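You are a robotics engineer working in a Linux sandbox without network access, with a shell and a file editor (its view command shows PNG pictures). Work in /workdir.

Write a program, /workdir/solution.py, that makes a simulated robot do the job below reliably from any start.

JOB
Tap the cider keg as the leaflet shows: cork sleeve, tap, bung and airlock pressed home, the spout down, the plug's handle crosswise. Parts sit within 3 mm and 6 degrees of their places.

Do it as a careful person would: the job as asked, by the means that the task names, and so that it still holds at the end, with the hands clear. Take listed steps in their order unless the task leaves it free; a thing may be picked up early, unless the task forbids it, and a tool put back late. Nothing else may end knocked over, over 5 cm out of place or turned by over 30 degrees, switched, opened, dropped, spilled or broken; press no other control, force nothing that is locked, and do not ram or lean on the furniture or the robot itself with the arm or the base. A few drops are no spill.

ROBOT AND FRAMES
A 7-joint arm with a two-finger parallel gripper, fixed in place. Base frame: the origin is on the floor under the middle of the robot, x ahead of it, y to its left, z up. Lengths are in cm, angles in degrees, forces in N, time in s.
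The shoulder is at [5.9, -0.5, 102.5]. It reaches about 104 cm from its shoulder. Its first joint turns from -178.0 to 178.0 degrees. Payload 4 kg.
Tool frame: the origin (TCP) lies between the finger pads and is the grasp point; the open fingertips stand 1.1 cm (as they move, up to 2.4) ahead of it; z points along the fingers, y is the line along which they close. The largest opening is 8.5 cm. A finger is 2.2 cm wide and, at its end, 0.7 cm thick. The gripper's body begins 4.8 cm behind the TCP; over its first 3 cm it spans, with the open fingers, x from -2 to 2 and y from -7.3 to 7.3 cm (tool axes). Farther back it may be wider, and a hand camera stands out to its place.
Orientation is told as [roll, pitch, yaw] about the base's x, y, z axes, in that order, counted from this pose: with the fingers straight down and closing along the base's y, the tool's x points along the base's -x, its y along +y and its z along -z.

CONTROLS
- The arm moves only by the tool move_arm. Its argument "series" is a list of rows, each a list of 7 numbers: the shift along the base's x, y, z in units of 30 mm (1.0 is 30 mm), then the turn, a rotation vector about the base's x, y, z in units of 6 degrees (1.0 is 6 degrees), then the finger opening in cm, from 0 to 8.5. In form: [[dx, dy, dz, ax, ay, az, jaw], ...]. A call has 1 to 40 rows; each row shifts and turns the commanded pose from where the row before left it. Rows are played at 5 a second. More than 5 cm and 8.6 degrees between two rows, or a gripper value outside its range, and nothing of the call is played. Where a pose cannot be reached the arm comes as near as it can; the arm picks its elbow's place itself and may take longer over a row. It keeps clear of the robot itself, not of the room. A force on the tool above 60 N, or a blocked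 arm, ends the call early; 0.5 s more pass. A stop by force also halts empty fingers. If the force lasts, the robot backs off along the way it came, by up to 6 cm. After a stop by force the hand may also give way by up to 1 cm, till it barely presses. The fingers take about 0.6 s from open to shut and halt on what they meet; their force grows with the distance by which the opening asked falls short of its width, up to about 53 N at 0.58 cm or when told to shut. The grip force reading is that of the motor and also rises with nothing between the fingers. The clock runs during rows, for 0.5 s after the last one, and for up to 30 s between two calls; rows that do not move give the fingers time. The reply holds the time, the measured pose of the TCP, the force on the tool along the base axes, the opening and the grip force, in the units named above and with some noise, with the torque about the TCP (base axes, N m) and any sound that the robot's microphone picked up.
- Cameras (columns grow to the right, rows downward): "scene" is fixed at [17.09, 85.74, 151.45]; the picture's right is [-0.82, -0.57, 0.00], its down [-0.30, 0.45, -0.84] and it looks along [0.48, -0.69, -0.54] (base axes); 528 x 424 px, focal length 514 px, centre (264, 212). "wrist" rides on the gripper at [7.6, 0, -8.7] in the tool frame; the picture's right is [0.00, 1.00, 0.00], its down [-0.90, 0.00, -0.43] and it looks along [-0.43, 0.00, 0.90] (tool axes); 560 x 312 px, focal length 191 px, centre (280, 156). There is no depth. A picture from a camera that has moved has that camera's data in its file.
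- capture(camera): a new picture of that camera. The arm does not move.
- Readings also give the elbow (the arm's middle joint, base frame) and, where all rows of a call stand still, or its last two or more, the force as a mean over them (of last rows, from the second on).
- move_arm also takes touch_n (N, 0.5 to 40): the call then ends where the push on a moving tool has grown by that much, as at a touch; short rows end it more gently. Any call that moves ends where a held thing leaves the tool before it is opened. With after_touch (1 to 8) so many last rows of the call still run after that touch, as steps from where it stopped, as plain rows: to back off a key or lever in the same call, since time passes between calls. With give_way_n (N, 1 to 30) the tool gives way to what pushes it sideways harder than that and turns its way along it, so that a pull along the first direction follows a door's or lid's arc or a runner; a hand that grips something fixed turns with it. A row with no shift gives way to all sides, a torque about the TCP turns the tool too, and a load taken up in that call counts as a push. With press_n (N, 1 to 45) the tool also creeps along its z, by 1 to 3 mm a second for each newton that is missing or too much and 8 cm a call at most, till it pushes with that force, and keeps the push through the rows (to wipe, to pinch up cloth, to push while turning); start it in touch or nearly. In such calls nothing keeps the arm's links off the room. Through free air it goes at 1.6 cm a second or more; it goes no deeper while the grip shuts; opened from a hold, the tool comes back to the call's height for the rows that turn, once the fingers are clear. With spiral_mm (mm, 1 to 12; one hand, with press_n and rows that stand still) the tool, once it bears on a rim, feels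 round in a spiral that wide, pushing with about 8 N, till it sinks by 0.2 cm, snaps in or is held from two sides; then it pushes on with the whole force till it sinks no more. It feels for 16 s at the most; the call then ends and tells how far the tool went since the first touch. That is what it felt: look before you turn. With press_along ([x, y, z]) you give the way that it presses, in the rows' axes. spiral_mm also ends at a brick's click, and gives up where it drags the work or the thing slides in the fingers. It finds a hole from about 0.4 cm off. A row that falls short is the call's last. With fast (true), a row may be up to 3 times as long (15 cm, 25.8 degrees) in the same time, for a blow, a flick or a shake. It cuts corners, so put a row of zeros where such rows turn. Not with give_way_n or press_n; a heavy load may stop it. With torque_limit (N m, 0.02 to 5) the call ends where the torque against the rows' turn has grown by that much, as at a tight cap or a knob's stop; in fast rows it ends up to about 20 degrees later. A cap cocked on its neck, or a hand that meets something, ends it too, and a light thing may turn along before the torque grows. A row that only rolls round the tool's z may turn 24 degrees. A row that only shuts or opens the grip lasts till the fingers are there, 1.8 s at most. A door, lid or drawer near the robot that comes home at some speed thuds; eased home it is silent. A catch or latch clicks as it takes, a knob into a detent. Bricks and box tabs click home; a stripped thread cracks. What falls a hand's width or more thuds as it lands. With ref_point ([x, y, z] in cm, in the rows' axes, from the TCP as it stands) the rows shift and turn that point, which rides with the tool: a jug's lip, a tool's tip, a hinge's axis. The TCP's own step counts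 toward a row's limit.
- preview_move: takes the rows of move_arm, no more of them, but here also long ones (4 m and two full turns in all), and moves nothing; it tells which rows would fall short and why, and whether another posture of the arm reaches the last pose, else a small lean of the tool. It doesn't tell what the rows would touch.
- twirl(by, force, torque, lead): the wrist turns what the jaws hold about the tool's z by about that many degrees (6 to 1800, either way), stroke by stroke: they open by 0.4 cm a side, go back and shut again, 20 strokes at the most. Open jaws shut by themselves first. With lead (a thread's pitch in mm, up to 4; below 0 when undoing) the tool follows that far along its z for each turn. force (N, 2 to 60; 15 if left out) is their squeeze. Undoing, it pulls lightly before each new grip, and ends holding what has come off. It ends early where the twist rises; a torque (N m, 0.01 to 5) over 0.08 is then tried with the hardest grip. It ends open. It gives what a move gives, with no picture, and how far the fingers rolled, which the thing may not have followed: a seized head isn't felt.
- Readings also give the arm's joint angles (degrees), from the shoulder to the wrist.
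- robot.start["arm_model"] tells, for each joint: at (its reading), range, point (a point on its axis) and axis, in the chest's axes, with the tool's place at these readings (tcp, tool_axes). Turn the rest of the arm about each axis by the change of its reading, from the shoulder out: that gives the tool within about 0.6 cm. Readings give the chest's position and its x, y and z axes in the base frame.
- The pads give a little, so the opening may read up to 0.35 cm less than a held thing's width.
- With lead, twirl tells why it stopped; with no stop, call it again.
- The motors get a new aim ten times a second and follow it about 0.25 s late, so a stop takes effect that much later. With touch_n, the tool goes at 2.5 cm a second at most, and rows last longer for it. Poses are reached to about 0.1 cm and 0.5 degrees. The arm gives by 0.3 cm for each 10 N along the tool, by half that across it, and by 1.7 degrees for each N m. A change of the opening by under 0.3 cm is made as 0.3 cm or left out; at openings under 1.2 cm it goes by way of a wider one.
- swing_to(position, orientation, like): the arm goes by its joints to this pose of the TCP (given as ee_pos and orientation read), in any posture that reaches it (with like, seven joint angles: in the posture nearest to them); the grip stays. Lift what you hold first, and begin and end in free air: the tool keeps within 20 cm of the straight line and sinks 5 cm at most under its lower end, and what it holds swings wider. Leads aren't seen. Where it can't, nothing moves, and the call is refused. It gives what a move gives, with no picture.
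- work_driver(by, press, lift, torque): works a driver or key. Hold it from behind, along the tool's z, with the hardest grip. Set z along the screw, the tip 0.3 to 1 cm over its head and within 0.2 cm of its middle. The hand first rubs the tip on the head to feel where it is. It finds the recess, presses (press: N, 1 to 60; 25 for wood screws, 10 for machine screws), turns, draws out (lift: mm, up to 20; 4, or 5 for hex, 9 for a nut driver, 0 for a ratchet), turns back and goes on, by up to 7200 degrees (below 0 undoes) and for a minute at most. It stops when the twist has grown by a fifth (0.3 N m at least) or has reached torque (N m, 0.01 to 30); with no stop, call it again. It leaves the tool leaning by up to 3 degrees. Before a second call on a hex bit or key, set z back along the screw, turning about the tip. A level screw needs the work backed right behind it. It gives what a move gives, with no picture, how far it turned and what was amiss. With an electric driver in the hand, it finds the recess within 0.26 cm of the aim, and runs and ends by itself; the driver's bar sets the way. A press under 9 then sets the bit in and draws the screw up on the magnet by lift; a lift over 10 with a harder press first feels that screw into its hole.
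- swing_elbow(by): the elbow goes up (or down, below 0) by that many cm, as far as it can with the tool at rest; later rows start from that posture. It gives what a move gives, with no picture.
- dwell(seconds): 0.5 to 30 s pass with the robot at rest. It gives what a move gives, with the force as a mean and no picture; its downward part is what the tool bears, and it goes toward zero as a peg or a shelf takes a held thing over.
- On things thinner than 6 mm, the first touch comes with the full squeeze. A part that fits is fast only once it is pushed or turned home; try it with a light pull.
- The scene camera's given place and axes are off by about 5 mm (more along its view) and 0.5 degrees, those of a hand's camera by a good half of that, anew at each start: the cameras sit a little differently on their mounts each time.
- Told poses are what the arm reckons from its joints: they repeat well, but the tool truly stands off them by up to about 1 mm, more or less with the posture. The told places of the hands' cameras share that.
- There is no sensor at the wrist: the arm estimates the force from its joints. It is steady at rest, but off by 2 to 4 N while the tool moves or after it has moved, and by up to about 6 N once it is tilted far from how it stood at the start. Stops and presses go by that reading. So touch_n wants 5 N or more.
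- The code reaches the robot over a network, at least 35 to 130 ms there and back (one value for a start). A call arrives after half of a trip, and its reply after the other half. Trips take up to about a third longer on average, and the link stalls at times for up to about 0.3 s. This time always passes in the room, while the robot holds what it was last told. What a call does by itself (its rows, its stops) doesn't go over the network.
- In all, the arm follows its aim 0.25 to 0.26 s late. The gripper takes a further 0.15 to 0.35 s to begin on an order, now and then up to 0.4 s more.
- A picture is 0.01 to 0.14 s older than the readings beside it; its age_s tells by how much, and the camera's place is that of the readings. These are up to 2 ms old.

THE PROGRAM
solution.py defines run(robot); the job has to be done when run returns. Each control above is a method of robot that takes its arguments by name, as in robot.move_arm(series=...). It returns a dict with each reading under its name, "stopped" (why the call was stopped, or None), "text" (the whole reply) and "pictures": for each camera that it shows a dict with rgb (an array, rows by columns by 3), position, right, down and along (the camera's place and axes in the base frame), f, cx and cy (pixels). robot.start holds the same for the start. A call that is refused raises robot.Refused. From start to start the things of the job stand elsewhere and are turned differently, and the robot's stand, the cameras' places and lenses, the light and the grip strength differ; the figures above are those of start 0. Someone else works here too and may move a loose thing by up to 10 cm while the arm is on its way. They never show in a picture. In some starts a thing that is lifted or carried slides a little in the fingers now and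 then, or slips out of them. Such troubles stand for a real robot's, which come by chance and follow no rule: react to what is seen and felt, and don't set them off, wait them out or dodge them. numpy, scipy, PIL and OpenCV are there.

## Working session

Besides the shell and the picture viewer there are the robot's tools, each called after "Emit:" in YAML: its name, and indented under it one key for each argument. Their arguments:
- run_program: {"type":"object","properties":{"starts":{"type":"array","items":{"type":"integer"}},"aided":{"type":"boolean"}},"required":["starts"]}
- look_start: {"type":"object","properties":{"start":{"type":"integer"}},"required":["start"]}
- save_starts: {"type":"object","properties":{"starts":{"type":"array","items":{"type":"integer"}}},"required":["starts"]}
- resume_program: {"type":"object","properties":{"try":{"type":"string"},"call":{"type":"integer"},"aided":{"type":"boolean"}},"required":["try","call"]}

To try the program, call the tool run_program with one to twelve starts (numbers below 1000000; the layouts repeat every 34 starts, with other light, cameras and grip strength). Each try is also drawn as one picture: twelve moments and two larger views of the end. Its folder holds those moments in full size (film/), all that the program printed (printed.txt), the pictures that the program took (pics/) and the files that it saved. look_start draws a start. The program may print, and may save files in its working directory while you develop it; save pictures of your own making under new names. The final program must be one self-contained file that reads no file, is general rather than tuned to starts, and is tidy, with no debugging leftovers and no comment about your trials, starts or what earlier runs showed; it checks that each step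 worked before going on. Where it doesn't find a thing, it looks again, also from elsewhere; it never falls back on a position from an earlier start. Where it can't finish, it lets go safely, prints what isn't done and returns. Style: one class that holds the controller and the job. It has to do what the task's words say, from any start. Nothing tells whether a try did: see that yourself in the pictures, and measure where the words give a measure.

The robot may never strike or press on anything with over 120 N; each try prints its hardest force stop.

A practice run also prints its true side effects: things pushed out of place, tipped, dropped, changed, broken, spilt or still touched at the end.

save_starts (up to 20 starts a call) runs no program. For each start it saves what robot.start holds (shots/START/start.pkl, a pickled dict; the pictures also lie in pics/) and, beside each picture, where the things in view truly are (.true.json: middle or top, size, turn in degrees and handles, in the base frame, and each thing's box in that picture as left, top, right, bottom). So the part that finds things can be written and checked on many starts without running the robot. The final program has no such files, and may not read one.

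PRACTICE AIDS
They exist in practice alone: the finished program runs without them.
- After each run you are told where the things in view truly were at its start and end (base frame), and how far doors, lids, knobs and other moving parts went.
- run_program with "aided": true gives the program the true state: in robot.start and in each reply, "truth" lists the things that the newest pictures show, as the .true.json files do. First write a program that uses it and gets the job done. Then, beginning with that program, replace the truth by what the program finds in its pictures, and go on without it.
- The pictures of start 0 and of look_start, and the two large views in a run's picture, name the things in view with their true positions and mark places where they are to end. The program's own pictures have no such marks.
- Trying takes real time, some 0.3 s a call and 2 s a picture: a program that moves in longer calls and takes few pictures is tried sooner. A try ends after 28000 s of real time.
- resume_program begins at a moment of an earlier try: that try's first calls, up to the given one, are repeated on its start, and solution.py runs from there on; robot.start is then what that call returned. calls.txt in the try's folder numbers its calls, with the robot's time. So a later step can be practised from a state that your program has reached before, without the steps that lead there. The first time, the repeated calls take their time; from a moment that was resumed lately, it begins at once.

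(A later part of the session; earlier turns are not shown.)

```bash
cd /workdir && wc -l src/*.py && cat build.sh && cat src/a_geometry.py
```

```text
  274 src/a_geometry.py
  256 src/b_vision.py
  121 src/c_arm.py
   80 src/d_grasps.py
  692 src/e_class.py
 1423 total
#!/bin/sh
cd /workdir && cat src/[a-y]_*.py $1 > solution.py && cd /tmp && mkdir -p chk && cd chk && python -c "import sys; sys.path.insert(0,'/workdir'); import solution"
"""Taps the cider keg: cork sleeve, tap, plug, bung and airlock, in the leaflet's order.

Lengths are in cm, forces in N and angles in radians unless said otherwise. A pose is a 4 x 4 matrix.
A part's own frame has its origin at the shoulder that seats, with z pointing out of the hole.
"""
from contextlib import suppress
from functools import lru_cache
from itertools import islice, product
from types import SimpleNamespace as Record

import cv2
import numpy as np
from scipy.spatial import ConvexHull
from scipy.spatial.transform import Rotation

X, Y, Z = np.eye(3)
DEG = np.pi / 180
TABLE = 74.0
FINGERS_DOWN = np.diag([-1.0, 1.0, -1.0])
WIDE_OPEN = 8.5
MAST = np.array([-6.0, 18.0])


# ---------------------------------------------------------------- poses

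def norm(v):
    return np.linalg.norm(v, axis=-1)


def unit(v):
    return v / np.maximum(norm(v), 1e-9)[..., None]


def pose(turn=np.eye(3), at=(0, 0, 0)):
    turn, at = np.asarray(turn, float), np.asarray(at, float)
    out = np.zeros(np.broadcast_shapes(turn.shape[:-2], at.shape[:-1]) + (4, 4))
    out[..., :3, :3], out[..., :3, 3], out[..., 3, 3] = turn, at, 1
    return out


def shift(by):
    return pose(at=by)


def spin(axis, angle):
    vectors = np.asarray(angle, float)[..., None] * axis
    turns = Rotation.from_rotvec(vectors.reshape(-1, 3)).as_matrix()
    return pose(turns.reshape(vectors.shape + (3,)))


def facing(z, y):
    """The turn that has this z axis, and its y axis as near to the given one as can be."""
    x = unit(np.cross(y, z))
    z = np.broadcast_to(unit(np.asarray(z, float)), x.shape)
    return pose(np.stack([x, np.cross(z, x), z], -1))


def twist(step):
    return pose(Rotation.from_rotvec(step[3:]).as_matrix(), step[:3])


def inverse(T):
    return np.linalg.inv(T)


def about(place, motion):
    """A motion that is given in the frame of a place, in the base frame."""
    return place @ motion @ inverse(place)


def apply(T, points):
    return np.asarray(points, float) @ np.swapaxes(T[..., :3, :3], -1, -2) + (
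        T[:3, 3] if T.ndim == 2 else T[..., None, :3, 3])


def turn_between(start, goal):
    return Rotation.from_matrix(goal[..., :3, :3] @ np.swapaxes(start[..., :3, :3], -1, -2)).as_rotvec()


def circle(count):
    return np.arange(count) * 2 * np.pi / count


def heading(angle):
    return np.stack([np.cos(angle), np.sin(angle), np.zeros_like(angle)], -1)


def bearing(v):
    return np.arctan2(v[1], v[0])


def slope(azimuth, elevation):
    return np.cos(elevation)[..., None] * heading(azimuth) + np.sin(elevation)[..., None] * Z


def grid(*axes):
    return np.stack(np.meshgrid(*axes, indexing="ij"), -1).reshape(-1, len(axes)).astype(float)


# ---------------------------------------------------------------- shapes

def box(x, y, z):
    return grid(x, y, z)


def lathe(*profile, sides=24):
    """Corners of a body of revolution about z, from (radius, height) pairs."""
    return np.vstack([radius * heading(circle(sides)) + height * Z for radius, height in profile])


def solid(*corners, colour=None):
    """The convex hull of the corners, with its planes and the two planes that meet in each edge."""
    corners = np.vstack(corners)
    hull = ConvexHull(corners)
    face, side = np.nonzero(hull.neighbors > np.arange(len(hull.neighbors))[:, None])
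    left, right = hull.equations[face], hull.equations[hull.neighbors[face, side]]
    bend = (left[:, :3] * right[:, :3]).sum(1)
    real = bend < 0.99999
    ends = np.stack([hull.simplices[face, (side + 1) % 3], hull.simplices[face, (side + 2) % 3]], 1)
    return Record(corners=corners[hull.vertices], faces=corners[hull.simplices], edges=corners[ends[real]],
                  left=left[real], right=right[real], sharp=bend[real] < 0.4,
                  planes=np.unique(hull.equations.round(5), axis=0), colour=colour)


def skin(body, pitch):
    """Points all over a solid's surface, about a pitch apart; corners and edges come first."""
    count = int(np.ptp(body.corners, axis=0).max() / pitch * 2) + 2
    shares = grid(*[np.linspace(0, 1, count)] * 2)
    shares = np.column_stack([shares, 1 - shares.sum(1)])[shares.sum(1) <= 1]
    along = np.linspace(0, 1, count)[:, None, None]
    points = np.vstack([body.corners, *(along * body.edges[:, 0] + (1 - along) * body.edges[:, 1]),
                        *(shares @ body.faces)])
    return points[np.unique(np.round(points / pitch), axis=0, return_index=True)[1]]


def ring(place, radius, radial=False):
    """A circle marked on a surface: its line segments and the surface's normal at each."""
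    out = heading(circle(32)) @ place[:3, :3].T
    points = place[:3, 3] + radius * out
    return np.stack([points, np.roll(points, -1, 0)], 1), out if radial else np.tile(place[:3, 2], (32, 1))


def model(solids, marks=(), bulk=None, spots=(), snaps=True, twists=0, **more):
    """Solids, marks and printed spots are what a camera sees of a thing; the hand keeps clear of its bulk."""
    corners = np.vstack([body.corners for body in solids])
    middle = (corners.min(0) + corners.max(0)) / 2
    bulk = bulk or solids
    pitch = max(0.5, norm(corners - middle).max() / 8)
    return Record(solids=solids, marks=marks, bulk=bulk, painted=[*solids, *spots], corners=corners, middle=middle,
                  radius=norm(corners - middle).max(), skin=np.vstack([skin(body, pitch) for body in bulk]),
                  snaps=snaps, twists=twists, **more)


def keg_model():
    """The keg on its cradle: origin on the table under the bung hole, x from the tap's head to the back."""
    def girth(x):
        return 8.32 - 1.31 * (x / 11) ** 2

    def staves(xs, sides):
        return apply(axis, lathe(*[(girth(x), x) for x in xs], sides=sides))

    axis = shift(13.5 * Z) @ facing(X, Z)
    cradle = [solid(box((x - 1.05, x + 1.05), (-7.96, 7.96), (0,)), box((x - 1.05, x + 1.05), (-6.27, 6.27), (8,)))
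              for x in (-5, 5)]
    feet = [solid(box((x - 1.15, x + 1.15), (-9.95, 9.95), (0, 0.2))) for x in (-5, 5)]
    rim = lathe((6.2, -11), (7.05, -11), (6.2, -10), (7.25, -10), sides=16).reshape(4, 16, 3)
    chime = [solid(apply(axis, rim[:, [k - 1, k]].reshape(-1, 3))) for k in range(16)]
    marks = [ring(axis @ shift(side * x * Z), girth(x) + 0.05, radial=True)
             for x in (4.19, 5.81, 8.98, 10.61) for side in (-1, 1)]
    marks += [ring(TAP_HOLE, 1.17), ring(TAP_HOLE, 1.79), ring(shift(21.72 * Z), 1.47)]
    return model([solid(staves(np.linspace(-11, 11, 11), 48), colour="wood")] + cradle + feet, marks,
                 [solid(staves((-10.4, -7, -3, 0, 3, 7, 11), 20))] + chime + cradle + feet)


def board_model():
    """The board that the tap and the sleeve lie on: origin on the table, x towards its rail."""
    blocks = [((-8, 8), (-10, 10), (0, 0.8)), ((3.17, 8), (-10, 10), (0, 3.38)),
              ((-4.29, -1.19), (-5.27, -2.73), (0.8, 3.2))]
    holes = [ring(shift((5.57, y, 3.38)), radius) for y, radius in ((-7, 0.63), (0, 1.52), (7, 0.52))]
    return model([solid(box(*block), colour="blue") for block in blocks], holes)


def leaflet_model():
    """The leaflet on its stand: origin on the table under the middle of its lower edge, x to its back."""
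    slope = shift(0.2 * Z) @ spin(Y, -62 * DEG)
    sheet = apply(slope, box((0, 30.3), (-21, 21), (-0.3, 0)))
    drawings = [solid(apply(slope, lathe((size, 0), (size, 0.1), sides=8) + (x, y, 0)), colour="walnut")
                for x, y, size in ((20.5, 15.3, 4.3), (6.5, -5, 4.3), (8, -15.3, 3.3))]
    return model([solid(sheet, colour="paper")], bulk=[solid(sheet, box((0, 20), (-21, 21), (0,)))], spots=drawings)


def tap_solids():
    bends = ((0, 5.81, 0), (0, 6.97, 10), (-0.48, 7.5, 50), (-1.2, 7.73, 82), (-2.3, 7.97, 90))
    discs = [apply(shift((0, y, z)) @ spin(X, angle * DEG), lathe((0.79, 0), sides=16)) for y, z, angle in bends]
    pieces = [lathe((0.53, -2.6), (0.73, -2.3), (0.73, 0)), lathe((1.16, 0), (1.26, 0.3), (1.11, 1.05)),
              lathe((1.14, 1.05), (1.14, 2.2)), box((-1.31, 1.31), (-1.4, 1.4), (2.2, 5.8))]
    return [solid(piece, colour="wood") for piece in pieces + [np.vstack(discs[k:k + 2]) for k in range(4)]]


def plug_solids():
    handle = np.vstack([box((-1.72, 1.72), (-0.54, 0.54), (0.86, 2.34)), box((-1.95, 1.95), (-0.31, 0.31), (0.86, 2.34)),
                        box((-1.72, 1.72), (-0.31, 0.31), (0.63, 2.57))])
    pieces = [lathe((0.38, -2.53), (0.53, -2.23), (0.53, 0)), lathe((0.91, 0), (0.91, 0.37)),
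              lathe((0.6, 0.37), (0.6, 0.63)), handle]
    return [solid(piece, colour="walnut") for piece in pieces]


def stopper(nose, head, bore, **more):
    """A stepped stopper with a bore; nose and head are each (radius, length, chamfer)."""
    (r0, l0, c0), (r1, l1, c1) = nose, head
    solids = [solid(lathe((r0 - c0, -l0), (r0, c0 - l0), (r0, 0), sides=32), colour="wood"),
              solid(lathe((r1, 0), (r1, l1 - c1), (r1 - c1, l1), sides=32), colour="wood")]
    marks = [ring(shift(l1 * Z), bore), ring(shift(-l0 * Z) @ spin(X, np.pi), bore)]
    return model(solids, marks, nose=l0, back=l1, holds=[(None, 2 * r1, 0.0, l1 - c1, 0)], rolls=None, **more)


def airlock_solids():
    white = [lathe((0.38, -1.96), (0.53, -1.56), (0.53, 0)), lathe((0.9, 0), (0.9, 0.42)),
             lathe((0.9, 0.42), (1.64, 1.05), (1.64, 4.42), sides=32)]
    cap = lathe((1.67, 4.42), (1.67, 5.29), (1.52, 5.44), sides=32)
    return [solid(piece, colour="white") for piece in white] + [solid(cap, colour="red")]


# A part goes into its host at "seat", given in the host's frame; "rolls" are its right turns about its own
# axis (None: any). "nose" is the length that goes in and "back" the height of the face that can be pressed.
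# Each of its "holds" is (the roll of the closing line or None for any, width, from height, to height), and
# each of its "rests" the (tilt, roll), in degrees, at which it can be laid down; the better ones come first.
TAP_HOLE = shift((-10.4, 0, 10)) @ facing(-X, Z)
PLUG_HOLE = shift((0, 1.4, 4.0)) @ facing(Y, Z)
MODELS = {
    "keg": keg_model(),
    "board": board_model(),
    "leaflet": leaflet_model(),
    "sleeve": stopper((1.21, 1.8, 0.12), (1.61, 2.0, 0.1), 0.69, host="keg", seat=TAP_HOLE, rests=[(0, 0), (90, 0)]),
    "tap": model(tap_solids(), [ring(PLUG_HOLE, 0.6)], host="sleeve", seat=shift(2.0 * Z), rolls=(0,),
                 nose=2.6, back=5.8, rests=[(90, 0), (90, 180)],
                 holds=[(0, 2.62, 2.2, 5.8, 0.6), (np.pi / 2, 2.8, 2.2, 5.8, 0.6), (None, 2.45, 0.1, 1.5, 0)]),
    "plug": model(plug_solids(), host="tap", seat=PLUG_HOLE, rolls=(0, np.pi), nose=2.53, back=2.57, snaps=False,
                  rests=[(95, 90), (0, 0), (90, 45)], holds=[(0, 3.95, 0.7, 2.5, 0), (np.pi / 2, 1.08, 0.7, 2.5, 1.0)]),
    "bung": stopper((1.45, 1.6, 0.19), (2.0, 1.8, 0.17), 0.52, host="keg", seat=shift(21.8 * Z), rests=[(0, 0), (90, 0)],
                    twists=2),
    "airlock": model(airlock_solids(), host="bung", seat=shift(1.8 * Z), rolls=None, nose=1.96, back=5.44,
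                     rests=[(90, 0)], holds=[(None, 3.3, 1.05, 5.3, 0)]),
}
FIXTURES = ("keg", "board", "leaflet")
PARTS = ("sleeve", "tap", "plug", "bung", "airlock")


def fingertip(jaw):
    """How far ahead of the TCP the fingertips stand at this opening."""
    return np.sqrt(5.75 ** 2 - (jaw / 2 - 0.57) ** 2) - 3.33


def finger_solids(jaw):
    tip, half, knuckle = fingertip(jaw), jaw / 2, 6.2 + 0.08 * jaw
    pieces = [
        [box((-1.1, 1.1), (half, half + 0.75), (tip - 3.8, tip))],
        [box((-0.8, 0.8), (half + 0.5, half + 1.25), (tip - 1.9,)),
         box((-1.4, 1.4), (half + 0.2, half + 3.1), (tip - 5.7, tip - 4.6))],
        [box((-1.95, 1.95), (half + 0.1, half + 1.4), (tip - 5.1, tip - 3.9)), box((-1.95, 1.95), (0.7, 2), (-8.4, -7.2))],
        [box((-1.4, 1.4), (half + 1.8, half + 3.1), (tip - 5.7, tip - 4.6)),
         box((-1.4, 1.4), (knuckle - 1.5, knuckle), (tip - 10.2 + 0.14 * (WIDE_OPEN - jaw), tip - 8.2)),
         box((-1.4, 1.4), (3,), (-9.2,))],
    ]
    return [solid(np.vstack(piece) * (1, side, 1)) for piece in pieces for side in (-1, 1)]


CAMERA = shift((7.6, 0, -8.7)) @ spin(Y, -25.4 * DEG) @ spin(Z, np.pi / 2)
PALM = solid(box((-2.2, 2.2), (-3.2, 3.2), (-6.1,)), lathe((3.9, -9), (4.0, -14), sides=12))
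WRIST = [solid(lathe((4.4, -13), (4.7, -31), sides=12)),
         solid(apply(CAMERA, box((-2.3, 2.3), (-1.7, 1.7), (-2.7, 0.2)))),
         solid(box((3,), (-1.2, 1.2), (-13.5, -11.5)), box((8.5,), (-1.2, 1.2), (-11.5, -10))),
         solid(box((3, 7.5), (-4.7, 4.7), (-17.5, -13.8))),
         solid(box((-5.7, -3), (-1.5, 1.5), (-13, -8.5)))]
```

```bash
cd /workdir && cat src/b_vision.py
```

```text
# ---------------------------------------------------------------- pictures

AREA_PITCH = 0.75
AREA = grid(np.arange(10, 115, AREA_PITCH), np.arange(-105, 105, AREA_PITCH), (TABLE,)).reshape(140, 280, 3)
SURE = 0.56


def colour_maps(rgb):
    """For each material, how surely each pixel shows it (-1 to 1), judged against the green table top."""
    logs = np.log(cv2.GaussianBlur(rgb.astype(np.float32), (0, 0), 0.6) + 6)
    red, light, blue = logs[..., 0] - logs[..., 1], logs[..., 1], logs[..., 2] - logs[..., 1]
    greenness = np.where((red < 0.2) & (light > 3.8), -np.maximum(red - 0.1, blue) - red - blue, -1)
    table = greenness >= np.percentile(greenness, 92)
    for _ in range(4):
        middle = [np.median(channel[table]) for channel in (red, blue, light)]
        distance = np.hypot(red - middle[0], blue - middle[1]) + (light <= 3.8)
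        table = distance <= max(0.07, distance.min())
    red, blue, light = red - middle[0], blue - middle[1], light - middle[2]

    def all_of(*tests):
        return np.clip(np.minimum.reduce(tests), -1, 1).astype(np.float32)

    green = all_of((0.11 - np.abs(red)) / 0.04, (0.15 - np.abs(blue)) / 0.05, (0.16 - red - blue) / 0.06,
                   (light + 1.2) / 0.2)
    return {
        "table": green,
        "paper": -green,
        "wood": all_of((red - 0.17) / 0.06, (0.95 - red) / 0.2, (red - blue - 0.25) / 0.1, (light + 1.4) / 0.3),
        "walnut": all_of((red - 0.2) / 0.08, (red - blue - 0.15) / 0.1, (-0.35 - light) / 0.2),
        "white": all_of((red + blue - 0.13) / 0.06, (0.35 - red) / 0.1, (blue - 0.02) / 0.05, (light + 0.7) / 0.2),
        "red": all_of((red - 0.75) / 0.15, (blue + 0.1) / 0.15),
        "blue": all_of((blue - red - 0.13) / 0.08, (-0.4 - light) / 0.2),
    }


def new_view(camera, picture, tool, jaw):
    axes = facing(np.array(picture["along"], float), np.array(picture["down"], float))
    rgb = np.asarray(picture["rgb"])
    return Record(camera=camera, told=shift(picture["position"]) @ axes, f=picture["f"], size=rgb.shape[1::-1],
                  centre=np.array([picture["cx"], picture["cy"]]) - 0.5, colours=colour_maps(rgb),
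                  tones=cv2.GaussianBlur(np.sqrt(rgb.astype(np.float32) * 128), (0, 0), 0.6), tool=tool,
                  hand=finger_solids(jaw) + [PALM] + (WRIST if camera == "scene" else []))


def project(view, points):
    """Pixels of points in the camera's frame; what is behind the camera lands outside the picture."""
    ahead = points[..., 2:] > 0.5
    return np.where(ahead, points[..., :2] / np.where(ahead, points[..., 2:], 1) * view.f + view.centre, -1e3)


def sample(image, pixels, method=cv2.INTER_LINEAR):
    pixels = pixels.astype(np.float32)
    return cv2.remap(image, pixels[..., 0], pixels[..., 1], method)


def blocked(body, place, eye, points, grow):
    """Which points a solid, grown by so much, hides from the eye."""
    local = inverse(place)
    eye, planes = apply(local, eye), body.planes
    rate = (apply(local, points) - eye) @ planes[:, :3].T
    with np.errstate(divide="ignore", invalid="ignore"):
        crossing = (grow - planes[:, 3] - planes[:, :3] @ eye) / rate
    enter, leave = np.where(rate < 0, crossing, -9).max(1), np.where(rate > 0, crossing, 9).min(1)
    return (enter < leave) & (enter < 1) & (leave > 0)


def may_hide(body, place, eye, spot):
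    """Whether a solid lies on the eye's side of a spot."""
    planes = body.planes @ inverse(place)
    parting = planes[(planes @ np.r_[spot, 1]).argmax()]
    return parting @ np.r_[eye, 1] < 0


def silhouette(view, eye, placed_solids):
    """The pixels that these solids cover."""
    mask = np.zeros(view.size[::-1], np.uint8)
    along = np.linspace(0, 1, 12)[:, None, None]
    for body, place in placed_solids:
        points = apply(inverse(eye) @ place, np.vstack(along * body.edges[:, 0] + (1 - along) * body.edges[:, 1]))
        pixels = project(view, points[points[:, 2] > 1])
        if len(pixels) > 2:
            cv2.fillConvexPoly(mask, cv2.convexHull(np.round(pixels).astype(np.int32)), 1)
    return cv2.dilate(mask, np.ones((3, 3), np.uint8)) > 0


# ---------------------------------------------------------------- finding shapes by their colour

def lying_turns(name):
    """The ways in which a loose part may stand, lie or lean, and the tilt of its axis in each."""
    rolls = {"tap": circle(4), "plug": circle(8)[:4]}.get(name, [0])
    yaws, tilts, rolls = grid(circle(24), np.array((0, 65, 90, 115, 180)) * DEG, rolls).T
    turns = spin(Z, yaws) @ spin(Y, tilts) @ spin(Z, rolls)
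    looks = turns[:, :3, :3].reshape(-1, 9) if MODELS[name].rolls else turns[:, :3, 2]
    different = np.unique(looks.round(2) + 0.0, axis=0, return_index=True)[1]
    return turns[different], tilts[different]


def stencils(shape, turns, sight):
    """A square of probe points across a line of sight, and for each colour and turn of the shape the
    weights that compare the probes inside its outline with those just outside."""
    across = facing(sight, Y + 0.37 * X)[:3, :2]
    cells = 26 if shape.radius < 20 else 40
    cell = 2.5 * shape.radius / cells
    probes = (grid(np.arange(cells), np.arange(cells))[:, ::-1] - (cells - 1) / 2) * cell @ across.T
    colours = sorted({body.colour for body in shape.painted if body.colour})
    weights = {colour: np.zeros((len(turns), cells * cells), np.float32) for colour in colours}
    for k, turn in enumerate(turns[:, :3, :3]):
        paint = np.zeros((cells, cells), np.uint8)
        turned = [((body.corners - shape.middle) @ turn.T, body.colour) for body in shape.painted]
        for corners, colour in sorted(turned, key=lambda item: -(item[0] @ sight).max()):
            flat = corners @ across / (1 + corners @ sight / (sight @ sight))[:, None] / cell + (cells - 1) / 2
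            flat -= 0.5 * unit(flat - flat.mean(0))
            cv2.fillConvexPoly(paint, cv2.convexHull(np.round(flat * 16).astype(np.int32)),
                               colours.index(colour) + 1 if colour else 9, shift=4)
        for number, colour in enumerate(colours, 1):
            inside = (paint == number).astype(np.uint8)
            around = (cv2.dilate(inside, np.ones((5, 5), np.uint8)) > inside) & (paint != 9)
            weights[colour][k] = (inside / max(inside.sum(), 25) - around / max(around.sum(), 25)).ravel()
    return probes, {colour: w / (2 * len(colours)) for colour, w in weights.items()}


def colour_match(shape, turns, middles, sights):
    """How well (-1 to 1) the shape shows for each turn and each place of its middle. A sight is a view,
    its camera's pose and the mask of the pixels that count."""
    score, counted = 0, 0.3
    for view, eye, valid in sights:
        probes, weights = stencils(shape, turns, middles.mean(0) - eye[:3, 3])
        local = inverse(eye)
        pixels = project(view, apply(local, middles)[:, None] + probes @ local[:3, :3].T)
        seen = sample(valid, pixels)
        for colour, weight in weights.items():
            score = score + weight @ (sample(view.colours[colour], pixels) * seen).T
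            counted = counted + np.abs(weight) @ seen.T
    return score / counted


def colour_peaks(colour, size, places, sights, count):
    """The places at which the views agree best on a patch of this colour and size."""
    total, counted = np.zeros(len(places)), 0.5
    for view, eye, valid in sights:
        points = apply(inverse(eye), places)
        blur = max(1.0, 0.25 * size * view.f / np.median(norm(points)))
        maps = cv2.GaussianBlur(np.dstack([(view.colours[colour] + 1) / 2 * valid, valid]), (0, 0), blur)
        found = np.vstack([sample(maps, pixels[None])[0] for pixels in np.array_split(project(view, points), 8)])
        total, counted = total + found[:, 0], counted + found[:, 1]
    strength, peaks = total / counted, []
    while len(peaks) < count and strength.max() > 0.02:
        peaks.append(places[strength.argmax()])
        strength[norm(places[:, :2] - peaks[-1][:2]) < 0.75 * size] = 0
    return peaks


# ---------------------------------------------------------------- fitting shapes to edges

def contour(shape, eye, gap):
    """Points, about this angle apart, on the lines of a shape that an eye in its frame sees, and their tangents."""
    lines, on_solid = [], 0
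    for body in shape.solids:
        left, right = (planes[:, :3] @ eye + planes[:, 3] > 0 for planes in (body.left, body.right))
        lines.append(body.edges[(left != right) | (left & right & body.sharp)])
        on_solid += len(lines[-1])
    for segments, normals in shape.marks:
        lines.append(segments[(unit(eye - segments[:, 0]) * normals).sum(1) > 0.25])
    start, end = np.vstack(lines).swapaxes(0, 1)
    lengths = norm(unit(start - eye) - unit(end - eye)) / gap
    reached = np.cumsum(lengths)
    steps = np.arange(0.5, reached[-1])
    line = np.searchsorted(reached, steps)
    points = end[line] + ((reached[line] - steps) / lengths[line])[:, None] * (start - end)[line]
    visible = np.ones(len(points), bool)
    for body in shape.solids:
        visible &= (line >= on_solid) | ~blocked(body, np.eye(4), eye, points, -0.04)
    return points[visible], unit(end - start)[line][visible]


def nearest_edges(view, pixels, normals, reach):
    """How far along its normal each pixel is from an edge of the picture, and how clear that edge is (0 to 1)."""
    steps = np.arange(-reach - 1.5, reach + 1.6, 0.5)
    line = pixels[:, None] + steps[:, None] * normals[:, None]
    aside = (normals[:, ::-1] * (1, -1))[:, None]
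    tones = sum(sample(view.tones, line + k * aside, cv2.INTER_CUBIC) for k in (-1, 0, 1)) / 3
    change = norm(tones[:, 2:] - tones[:, :-2])
    before, here, after, steps = change[:, :-2], change[:, 1:-1], change[:, 2:], steps[2:-2]
    merit = np.where((here >= after) & (here > before), np.minimum(here, 40) * np.exp(-1.4 * (steps / reach) ** 2), 0)
    best = np.arange(len(merit)), merit.argmax(1)
    before, here, after = before[best], here[best], after[best]
    offset = steps[best[1]] + np.clip(0.25 * (before - after) / np.minimum(before - 2 * here + after, -1e-6), -0.5, 0.5)
    return offset, np.clip((here - 4) / 16, 0, 1) * (merit[best] > 0)


def edge_errors(view, eye, name, places, reach):
    """Compares a thing's lines with a picture's edges: the errors in pixels, their weights, and how they
    change with a small motion of the thing (in its frame) and of the camera (in its frame)."""
    shape, relative = MODELS[name], inverse(eye) @ places[name]
    points, tangents = contour(shape, inverse(relative)[:3, 3], (2.5 if name in PARTS else 5) / view.f)
    pixels = project(view, apply(relative, points))
    keep = ((pixels > reach + 3) & (pixels < np.array(view.size) - reach - 4)).all(1)
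    others = [(body, place, 0.05) for other, place in places.items() if other != name for body in MODELS[other].bulk]
    for body, place, grow in others + [(body, view.tool, 0.15) for body in view.hand]:
        if keep.any():
            keep[keep] = ~blocked(body, place, eye[:3, 3], apply(places[name], points[keep]), grow)
    if keep.sum() < 3:
        return None
    points, pixels = points[keep], pixels[keep]
    seen = apply(relative, points)
    across = np.cross(seen, tangents[keep] @ relative[:3, :3].T)
    across /= np.maximum(norm(across[:, :2]), 1e-9)[:, None]
    offset, weight = nearest_edges(view, pixels, across[:, :2], reach)
    gain = across * view.f / seen[:, 2:]
    own = gain @ relative[:3, :3]
    return Record(offset=offset, weight=weight, pixels=pixels,
                  by_thing=np.hstack([own, np.cross(points - shape.middle, own)]),
                  by_camera=-np.hstack([gain, np.cross(seen, gain)]))


def fit_edges(views, places, mounts, slack, reaches):
    """Moves things and camera mounts till the things' lines lie on the pictures' edges.

    slack gives, for each thing or camera to be fitted, a 6 x n matrix of the motions that are likely.
    Returns the new places and mounts, and for each thing the share of its lines that found an edge."""
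    start, now = {**places, **mounts}, {**places, **mounts}
    ends = np.cumsum([0] + [motions.shape[1] for motions in slack.values()])
    columns = {name: slice(a, b) for name, a, b in zip(slack, ends, ends[1:])}
    amounts, support = np.zeros(ends[-1]), {}
    for reach in reaches:
        rows, errors, weights, owners = [np.zeros((0, ends[-1]))], [[]], [[]], []
        for view, name in product(views, [name for name in slack if name in places]):
            found = edge_errors(view, view.told @ now[view.camera], name, {key: now[key] for key in places}, reach)
            if found:
                rows.append(np.zeros((len(found.offset), ends[-1])))
                rows[-1][:, columns[name]] = found.by_thing @ slack[name]
                if view.camera in slack:
                    rows[-1][:, columns[view.camera]] = found.by_camera @ slack[view.camera]
                errors.append(found.offset)
                weights.append(found.weight)
                owners += [name] * len(found.offset)
        rows, errors, weights = np.vstack(rows), np.concatenate(errors), np.concatenate(weights)
        step = np.zeros(ends[-1])
        for _ in range(8):
            trust = weights / (1 + ((errors - rows @ step) / (0.25 * reach)) ** 2) / (0.4 * reach) ** 2
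            step = np.linalg.solve(rows.T * trust @ rows + np.eye(ends[-1]), rows.T @ (trust * errors) - amounts)
        amounts += step
        hits = np.minimum(2 * weights, 1) * (np.abs(errors - rows @ step) < 0.9)
        for name, motions in slack.items():
            middle = MODELS[name].middle if name in places else np.zeros(3)
            now[name] = start[name] @ shift(middle) @ twist(motions @ amounts[columns[name]]) @ shift(-middle)
            mine = [owner == name for owner in owners]
            support[name] = hits[mine].sum() / (sum(mine) + 5)
    return {name: now[name] for name in places}, {name: now[name] for name in mounts}, support


def freedom(shifts, turns, axes=np.eye(3)):
    """Likely motions: so many cm along, and so many degrees about, each of the axes."""
    return np.kron(np.eye(2), axes) * np.r_[np.broadcast_to(shifts, 3), np.broadcast_to(turns, 3) * DEG]
```

```bash
cd /workdir && cat src/c_arm.py src/d_grasps.py
```

```text
# ---------------------------------------------------------------- the arm

def read_pose(reading):
    turn = Rotation.from_euler("xyz", reading["orientation"], degrees=True).as_matrix()
    return pose(turn @ FINGERS_DOWN, reading["ee_pos"])


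def arm_model(start):
    told = start["arm_model"]
    chest = pose(np.transpose(start["chest axes"]), start["chest position"])
    arm = Record(zero=np.radians(told["at"]), limits=np.radians(told["range"]), points=apply(chest, told["point"]),
                 axes=unit(np.array(told["axis"]) @ chest[:3, :3].T),
                 tool=chest @ pose(np.transpose(told["tool_axes"]), told["tcp"]))
    (arm.tool,), (arm.points,), (arm.axes,) = forward(arm, np.zeros((1, 7)))
    arm.zero = np.zeros(7)
    arm.shoulder = np.r_[arm.points[0, :2], arm.points[1, 2]]
    arm.upper, arm.fore, arm.hand = np.diff([*arm.points[[1, 3, 5], 2], arm.tool[2, 3]])
    arm.signs = np.sign(arm.axes @ (Y + Z))
    return arm


def forward(arm, joints):
    """For each row of joint angles the tool's pose, and a point on each joint's axis and its direction."""
    carried, points, axes = pose(at=np.zeros((len(joints), 3))), [], []
    for point, axis, angles in zip(arm.points, arm.axes, (joints - arm.zero).T):
        points.append(apply(carried, [point])[:, 0])
        axes.append(carried[:, :3, :3] @ axis)
        carried = carried @ shift(point) @ spin(axis, angles) @ shift(-point)
    return carried @ arm.tool, np.stack(points, 1), np.stack(axes, 1)


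def converge(arm, joints, goals, turning=1.0):
    """Moves each row of joint angles as little as it can towards its goal, within the joints' ranges."""
    weights = np.r_[np.full(3, 1 / 30), np.full(3, turning)]
    for _ in range(10):
        tools, points, axes = forward(arm, joints)
        error = np.hstack([(goals - tools)[:, :3, 3], turn_between(tools, goals)]) * weights
        rates = np.dstack([np.cross(axes, tools[:, None, :3, 3] - points), axes]) * weights
        step = rates @ np.linalg.solve(rates.swapaxes(1, 2) @ rates + 0.002 * np.eye(6), error[..., None])
        joints = np.clip(joints + np.clip(step[..., 0], -0.3, 0.3), *(arm.limits + (2 * DEG, -2 * DEG)).T)
    return joints


def ball_joint(turns, other_way):
    """The three angles, about z, y and z, that make up each turn."""
    side = -1 if other_way else 1
    return np.stack([np.arctan2(side * turns[..., 1, 2], side * turns[..., 0, 2]),
                     side * np.arccos(np.clip(turns[..., 2, 2], -1, 1)),
                     np.arctan2(side * turns[..., 2, 1], -side * turns[..., 2, 0])], -1)


def postures(arm, tools):
    """For each pose of the tool the joint angles of a fixed set of postures, and how awkward each one is."""
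    swivels = np.arange(-75, 76, 15) * DEG
    reach = tools[:, :3, 3] - arm.hand * tools[:, :3, 2] - arm.shoulder
    length, ahead = norm(reach), unit(reach)[:, None]
    bend = np.arccos(np.clip((length ** 2 - arm.upper ** 2 - arm.fore ** 2) / (2 * arm.upper * arm.fore), -1, 1))
    rise = np.arctan2(arm.fore * np.sin(bend), arm.upper + arm.fore * np.cos(bend))[:, None, None]
    above = unit(Z - ahead * ahead[..., 2:])
    out = np.cos(swivels)[:, None] * above + np.sin(swivels)[:, None] * np.cross(ahead, above)
    upper = facing(np.cos(rise) * ahead + np.sin(rise) * out, np.cross(out, ahead))[..., :3, :3]
    wrist = (upper @ spin(Y, bend)[:, None, :3, :3]).swapaxes(2, 3) @ (tools[:, None, :3, :3] @ arm.tool[:3, :3].T)
    elbow = np.broadcast_to(bend[:, None, None], upper.shape[:2] + (1,))
    joints = np.hstack([np.dstack([ball_joint(upper, back), elbow, ball_joint(wrist, flipped)])
                        for back, flipped in product((False, True), repeat=2)]) * arm.signs
    margins = np.minimum(joints - arm.limits[:, 0], arm.limits[:, 1] - joints) / DEG
    tight = np.maximum(0, 1 - margins / (25, 15, 25, 20, 25, 15, 25))
    awkward = (3 * tight ** 2).sum(2) + np.tile(swivels, 4) ** 2 + np.maximum(0, 1 - np.abs(joints[..., 5]) / 0.35)
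    from_mast = norm(arm.shoulder[:2] + arm.upper * upper[..., :2, 2] - MAST)
    usable = (margins > (5, 5, 5, 3, 5, 5, 5)).all(2) & (joints[..., 3] > 14 * DEG) & np.tile(from_mast > 15, 4)
    return joints, np.where(usable, awkward, np.inf)


def postures_along(arm, legs):
    """Like postures, for tools that go through several poses (legs, tools, 4, 4) in one posture.
    Gives the joint angles at the first pose."""
    joints, awkward = zip(*(postures(arm, tools) for tools in legs))
    jumps = np.abs(np.array(joints) - joints[0]).max((0, 3))
    return joints[0], np.where(jumps < 60 * DEG, np.max(awkward, 0) + 0.5 * jumps, np.inf)


def travel(start, goal):
    return 0.25 * np.abs(goal - start).max(-1) + 0.05 * np.abs(goal - start).sum(-1)


# ---------------------------------------------------------------- keeping clear

BODY_POINTS = np.vstack([points + 0.5 * unit(points - points.mean(0))
                         for points in (skin(body, 1.8) for body in [PALM] + WRIST)])


@lru_cache(maxsize=None)
def finger_points(jaw):
    return np.vstack([skin(body, 0.6 if k < 2 else 1.1) for k, body in enumerate(finger_solids(jaw))])


def hand_points(jaw):
    return np.vstack([finger_points(round(jaw, 1)), BODY_POINTS])


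def obstacle(body, place):
    corners = apply(place, body.corners)
    return Record(planes=body.planes @ inverse(place), low=corners.min(0), high=corners.max(0))


def clearance(poses, points, obstacles, enough, floor=TABLE):
    """For each pose of a cloud of points its least distance from the table and the obstacles, up to enough."""
    if len(poses) > 200:
        return np.concatenate([clearance(half, points, obstacles, enough, floor) for half in np.array_split(poses, 2)])
    clouds = apply(poses, points)
    gaps = np.minimum(clouds[..., 2].min(1) - floor, enough)
    low, high = clouds.min(1), clouds.max(1)
    for thing in obstacles:
        sets = np.nonzero((gaps > -0.2) & ((high > thing.low - enough) & (low < thing.high + enough)).all(1))[0]
        near = clouds[sets]
        which, point = np.nonzero(((near > thing.low - enough) & (near < thing.high + enough)).all(2))
        distances = (near[which, point] @ thing.planes[:, :3].T + thing.planes[:, 3]).max(1)
        np.minimum.at(gaps, sets[which], distances)
    return gaps


# ---------------------------------------------------------------- ways to hold a part

HOVER = 5.0
STANDOFF = 1.5
ROOMY, TIGHT = 0.9, 0.2
TWIST = 18 * DEG
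LOWERING = [shift(3 * Z), shift(1.5 * Z)]
SLIDING_PUSH, HELD_PUSH, FIRM_PUSH = 18, 33, 48


def own_turns(name):
    """The turns about its axis after which a part looks the same."""
    return spin(Z, MODELS[name].rolls or circle(24))


def own_obstacles(name):
    return [obstacle(body, np.eye(4)) for body in MODELS[name].solids]


def hold(name, tools, width, play, costs):
    """Those poses of the tool, in a part's frame, to which the hand can come and shut on this width."""
    opening = min(width + play, WIDE_OPEN)
    for back, jaw, needed in ((0, width + 0.35, 0.03), (0, opening, 0.15), (1.5, opening, 0.15), (3, opening, 0.15)):
        clear = clearance(tools @ shift(-back * Z), hand_points(jaw), own_obstacles(name), 0.5, floor=-np.inf) > needed
        tools, costs = tools[clear], costs[clear]
    return Record(tools=tools, costs=costs, width=width, opening=opening)


def holds_across(name, face, play, leans, depths, cost):
    """Grasps across a part's axis, with the fingers leaning every way along it."""
    roll, width, low, high, spread = face
    rolls = [roll, roll + np.pi] if roll is not None else circle(16) if MODELS[name].rolls else [0]
    roll, lean, flip, height, depth = grid(rolls, leans, (0, np.pi), np.linspace(low, high, 5)[1:], depths).T
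    tools = (shift(height[:, None] * Z) @ spin(Y, np.pi - lean) @ spin(Z, flip)
             @ shift((depth - fingertip(width))[:, None] * Z))
    lines = apply(inverse(tools), grid((0, -spread, spread), (0,), np.linspace(low, high, 30))).reshape(-1, 3, 30, 3)
    gripped = ((np.abs(lines[..., 0]) < 1.05) & (lines[..., 2] < fingertip(width) - 0.15)).mean(2) * (high - low)
    costs = cost + 2.5 * np.maximum(0, 1.8 - gripped[:, 0]) + 0.5 * (1.4 - depth) * np.sin(lean)
    firm = gripped.max(1) > 0.7
    return hold(name, (spin(Z, roll - np.pi / 2) @ tools)[firm], width, play, costs[firm])


def holds_by_ends(name, play, depths, asides, cost):
    """Grasps by a part's two ends, which only serve to move it."""
    shape = MODELS[name]
    length = shape.nose + shape.back
    roll, flip, depth, aside = grid(circle(12) if shape.rolls else [0], (0, np.pi), depths, asides).T
    tools = (spin(Z, roll) @ shift((shape.back - length / 2) * Z) @ facing(X, Z) @ spin(Z, flip)
             @ shift((depth - fingertip(length))[:, None] * Z + aside[:, None] * X))
    return hold(name, tools, length, play, cost + 4 - depth + np.abs(aside))


@lru_cache(maxsize=None)
def holds(name, snug):
    """The ways to hold a part. Snug ones, for tight places, open the fingers less and may grip less deep."""
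    shape, cost = MODELS[name], 3 * snug
    play, step, depths, asides = (0.7, 7.5, (0.1, 0.3, 0.6), (-0.7, 0, 0.7)) if snug else (1.4, 15, (0.5, 0.9, 1.4), (0,))
    found = [holds_across(name, face, play, np.arange(0, 181, step) * DEG, depths, cost + 2 * rank)
             for rank, face in enumerate(shape.holds)]
    if shape.nose + shape.back < WIDE_OPEN - 0.8:
        found.append(holds_by_ends(name, play, [depth for depth in depths if depth > 0.2], asides, cost))
    return [way for way in found if len(way.tools)]


def pushes(name):
    """Poses of the tool, in a part's frame, at which the fingertips bear on the middle of its back."""
    jaw = {"sleeve": 1.2, "tap": 1.8}.get(name, 0.0)
    roll, lean, flip = grid(circle(4) if MODELS[name].rolls else [0], np.arange(0, 61, 15) * DEG, (0, np.pi)).T
    edge = -1.1 * (lean > 0) * np.cos(flip)
    tools = (spin(Z, roll) @ shift(MODELS[name].back * Z) @ spin(Y, np.pi - lean) @ spin(Z, flip)
             @ shift(edge[:, None] * X - fingertip(jaw) * Z))
    clear = clearance(shift(0.3 * Z) @ tools, hand_points(jaw), own_obstacles(name), 0.5, floor=-np.inf) > 0.05
    return Record(tools=tools[clear], costs=4 * lean[clear], width=jaw, opening=jaw)


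def give(tool, force):
    """How far the tool's aim has to move to change its push by this force."""
    return 0.04 * (force + (force @ tool[:3, 2]) * tool[:3, 2])
```

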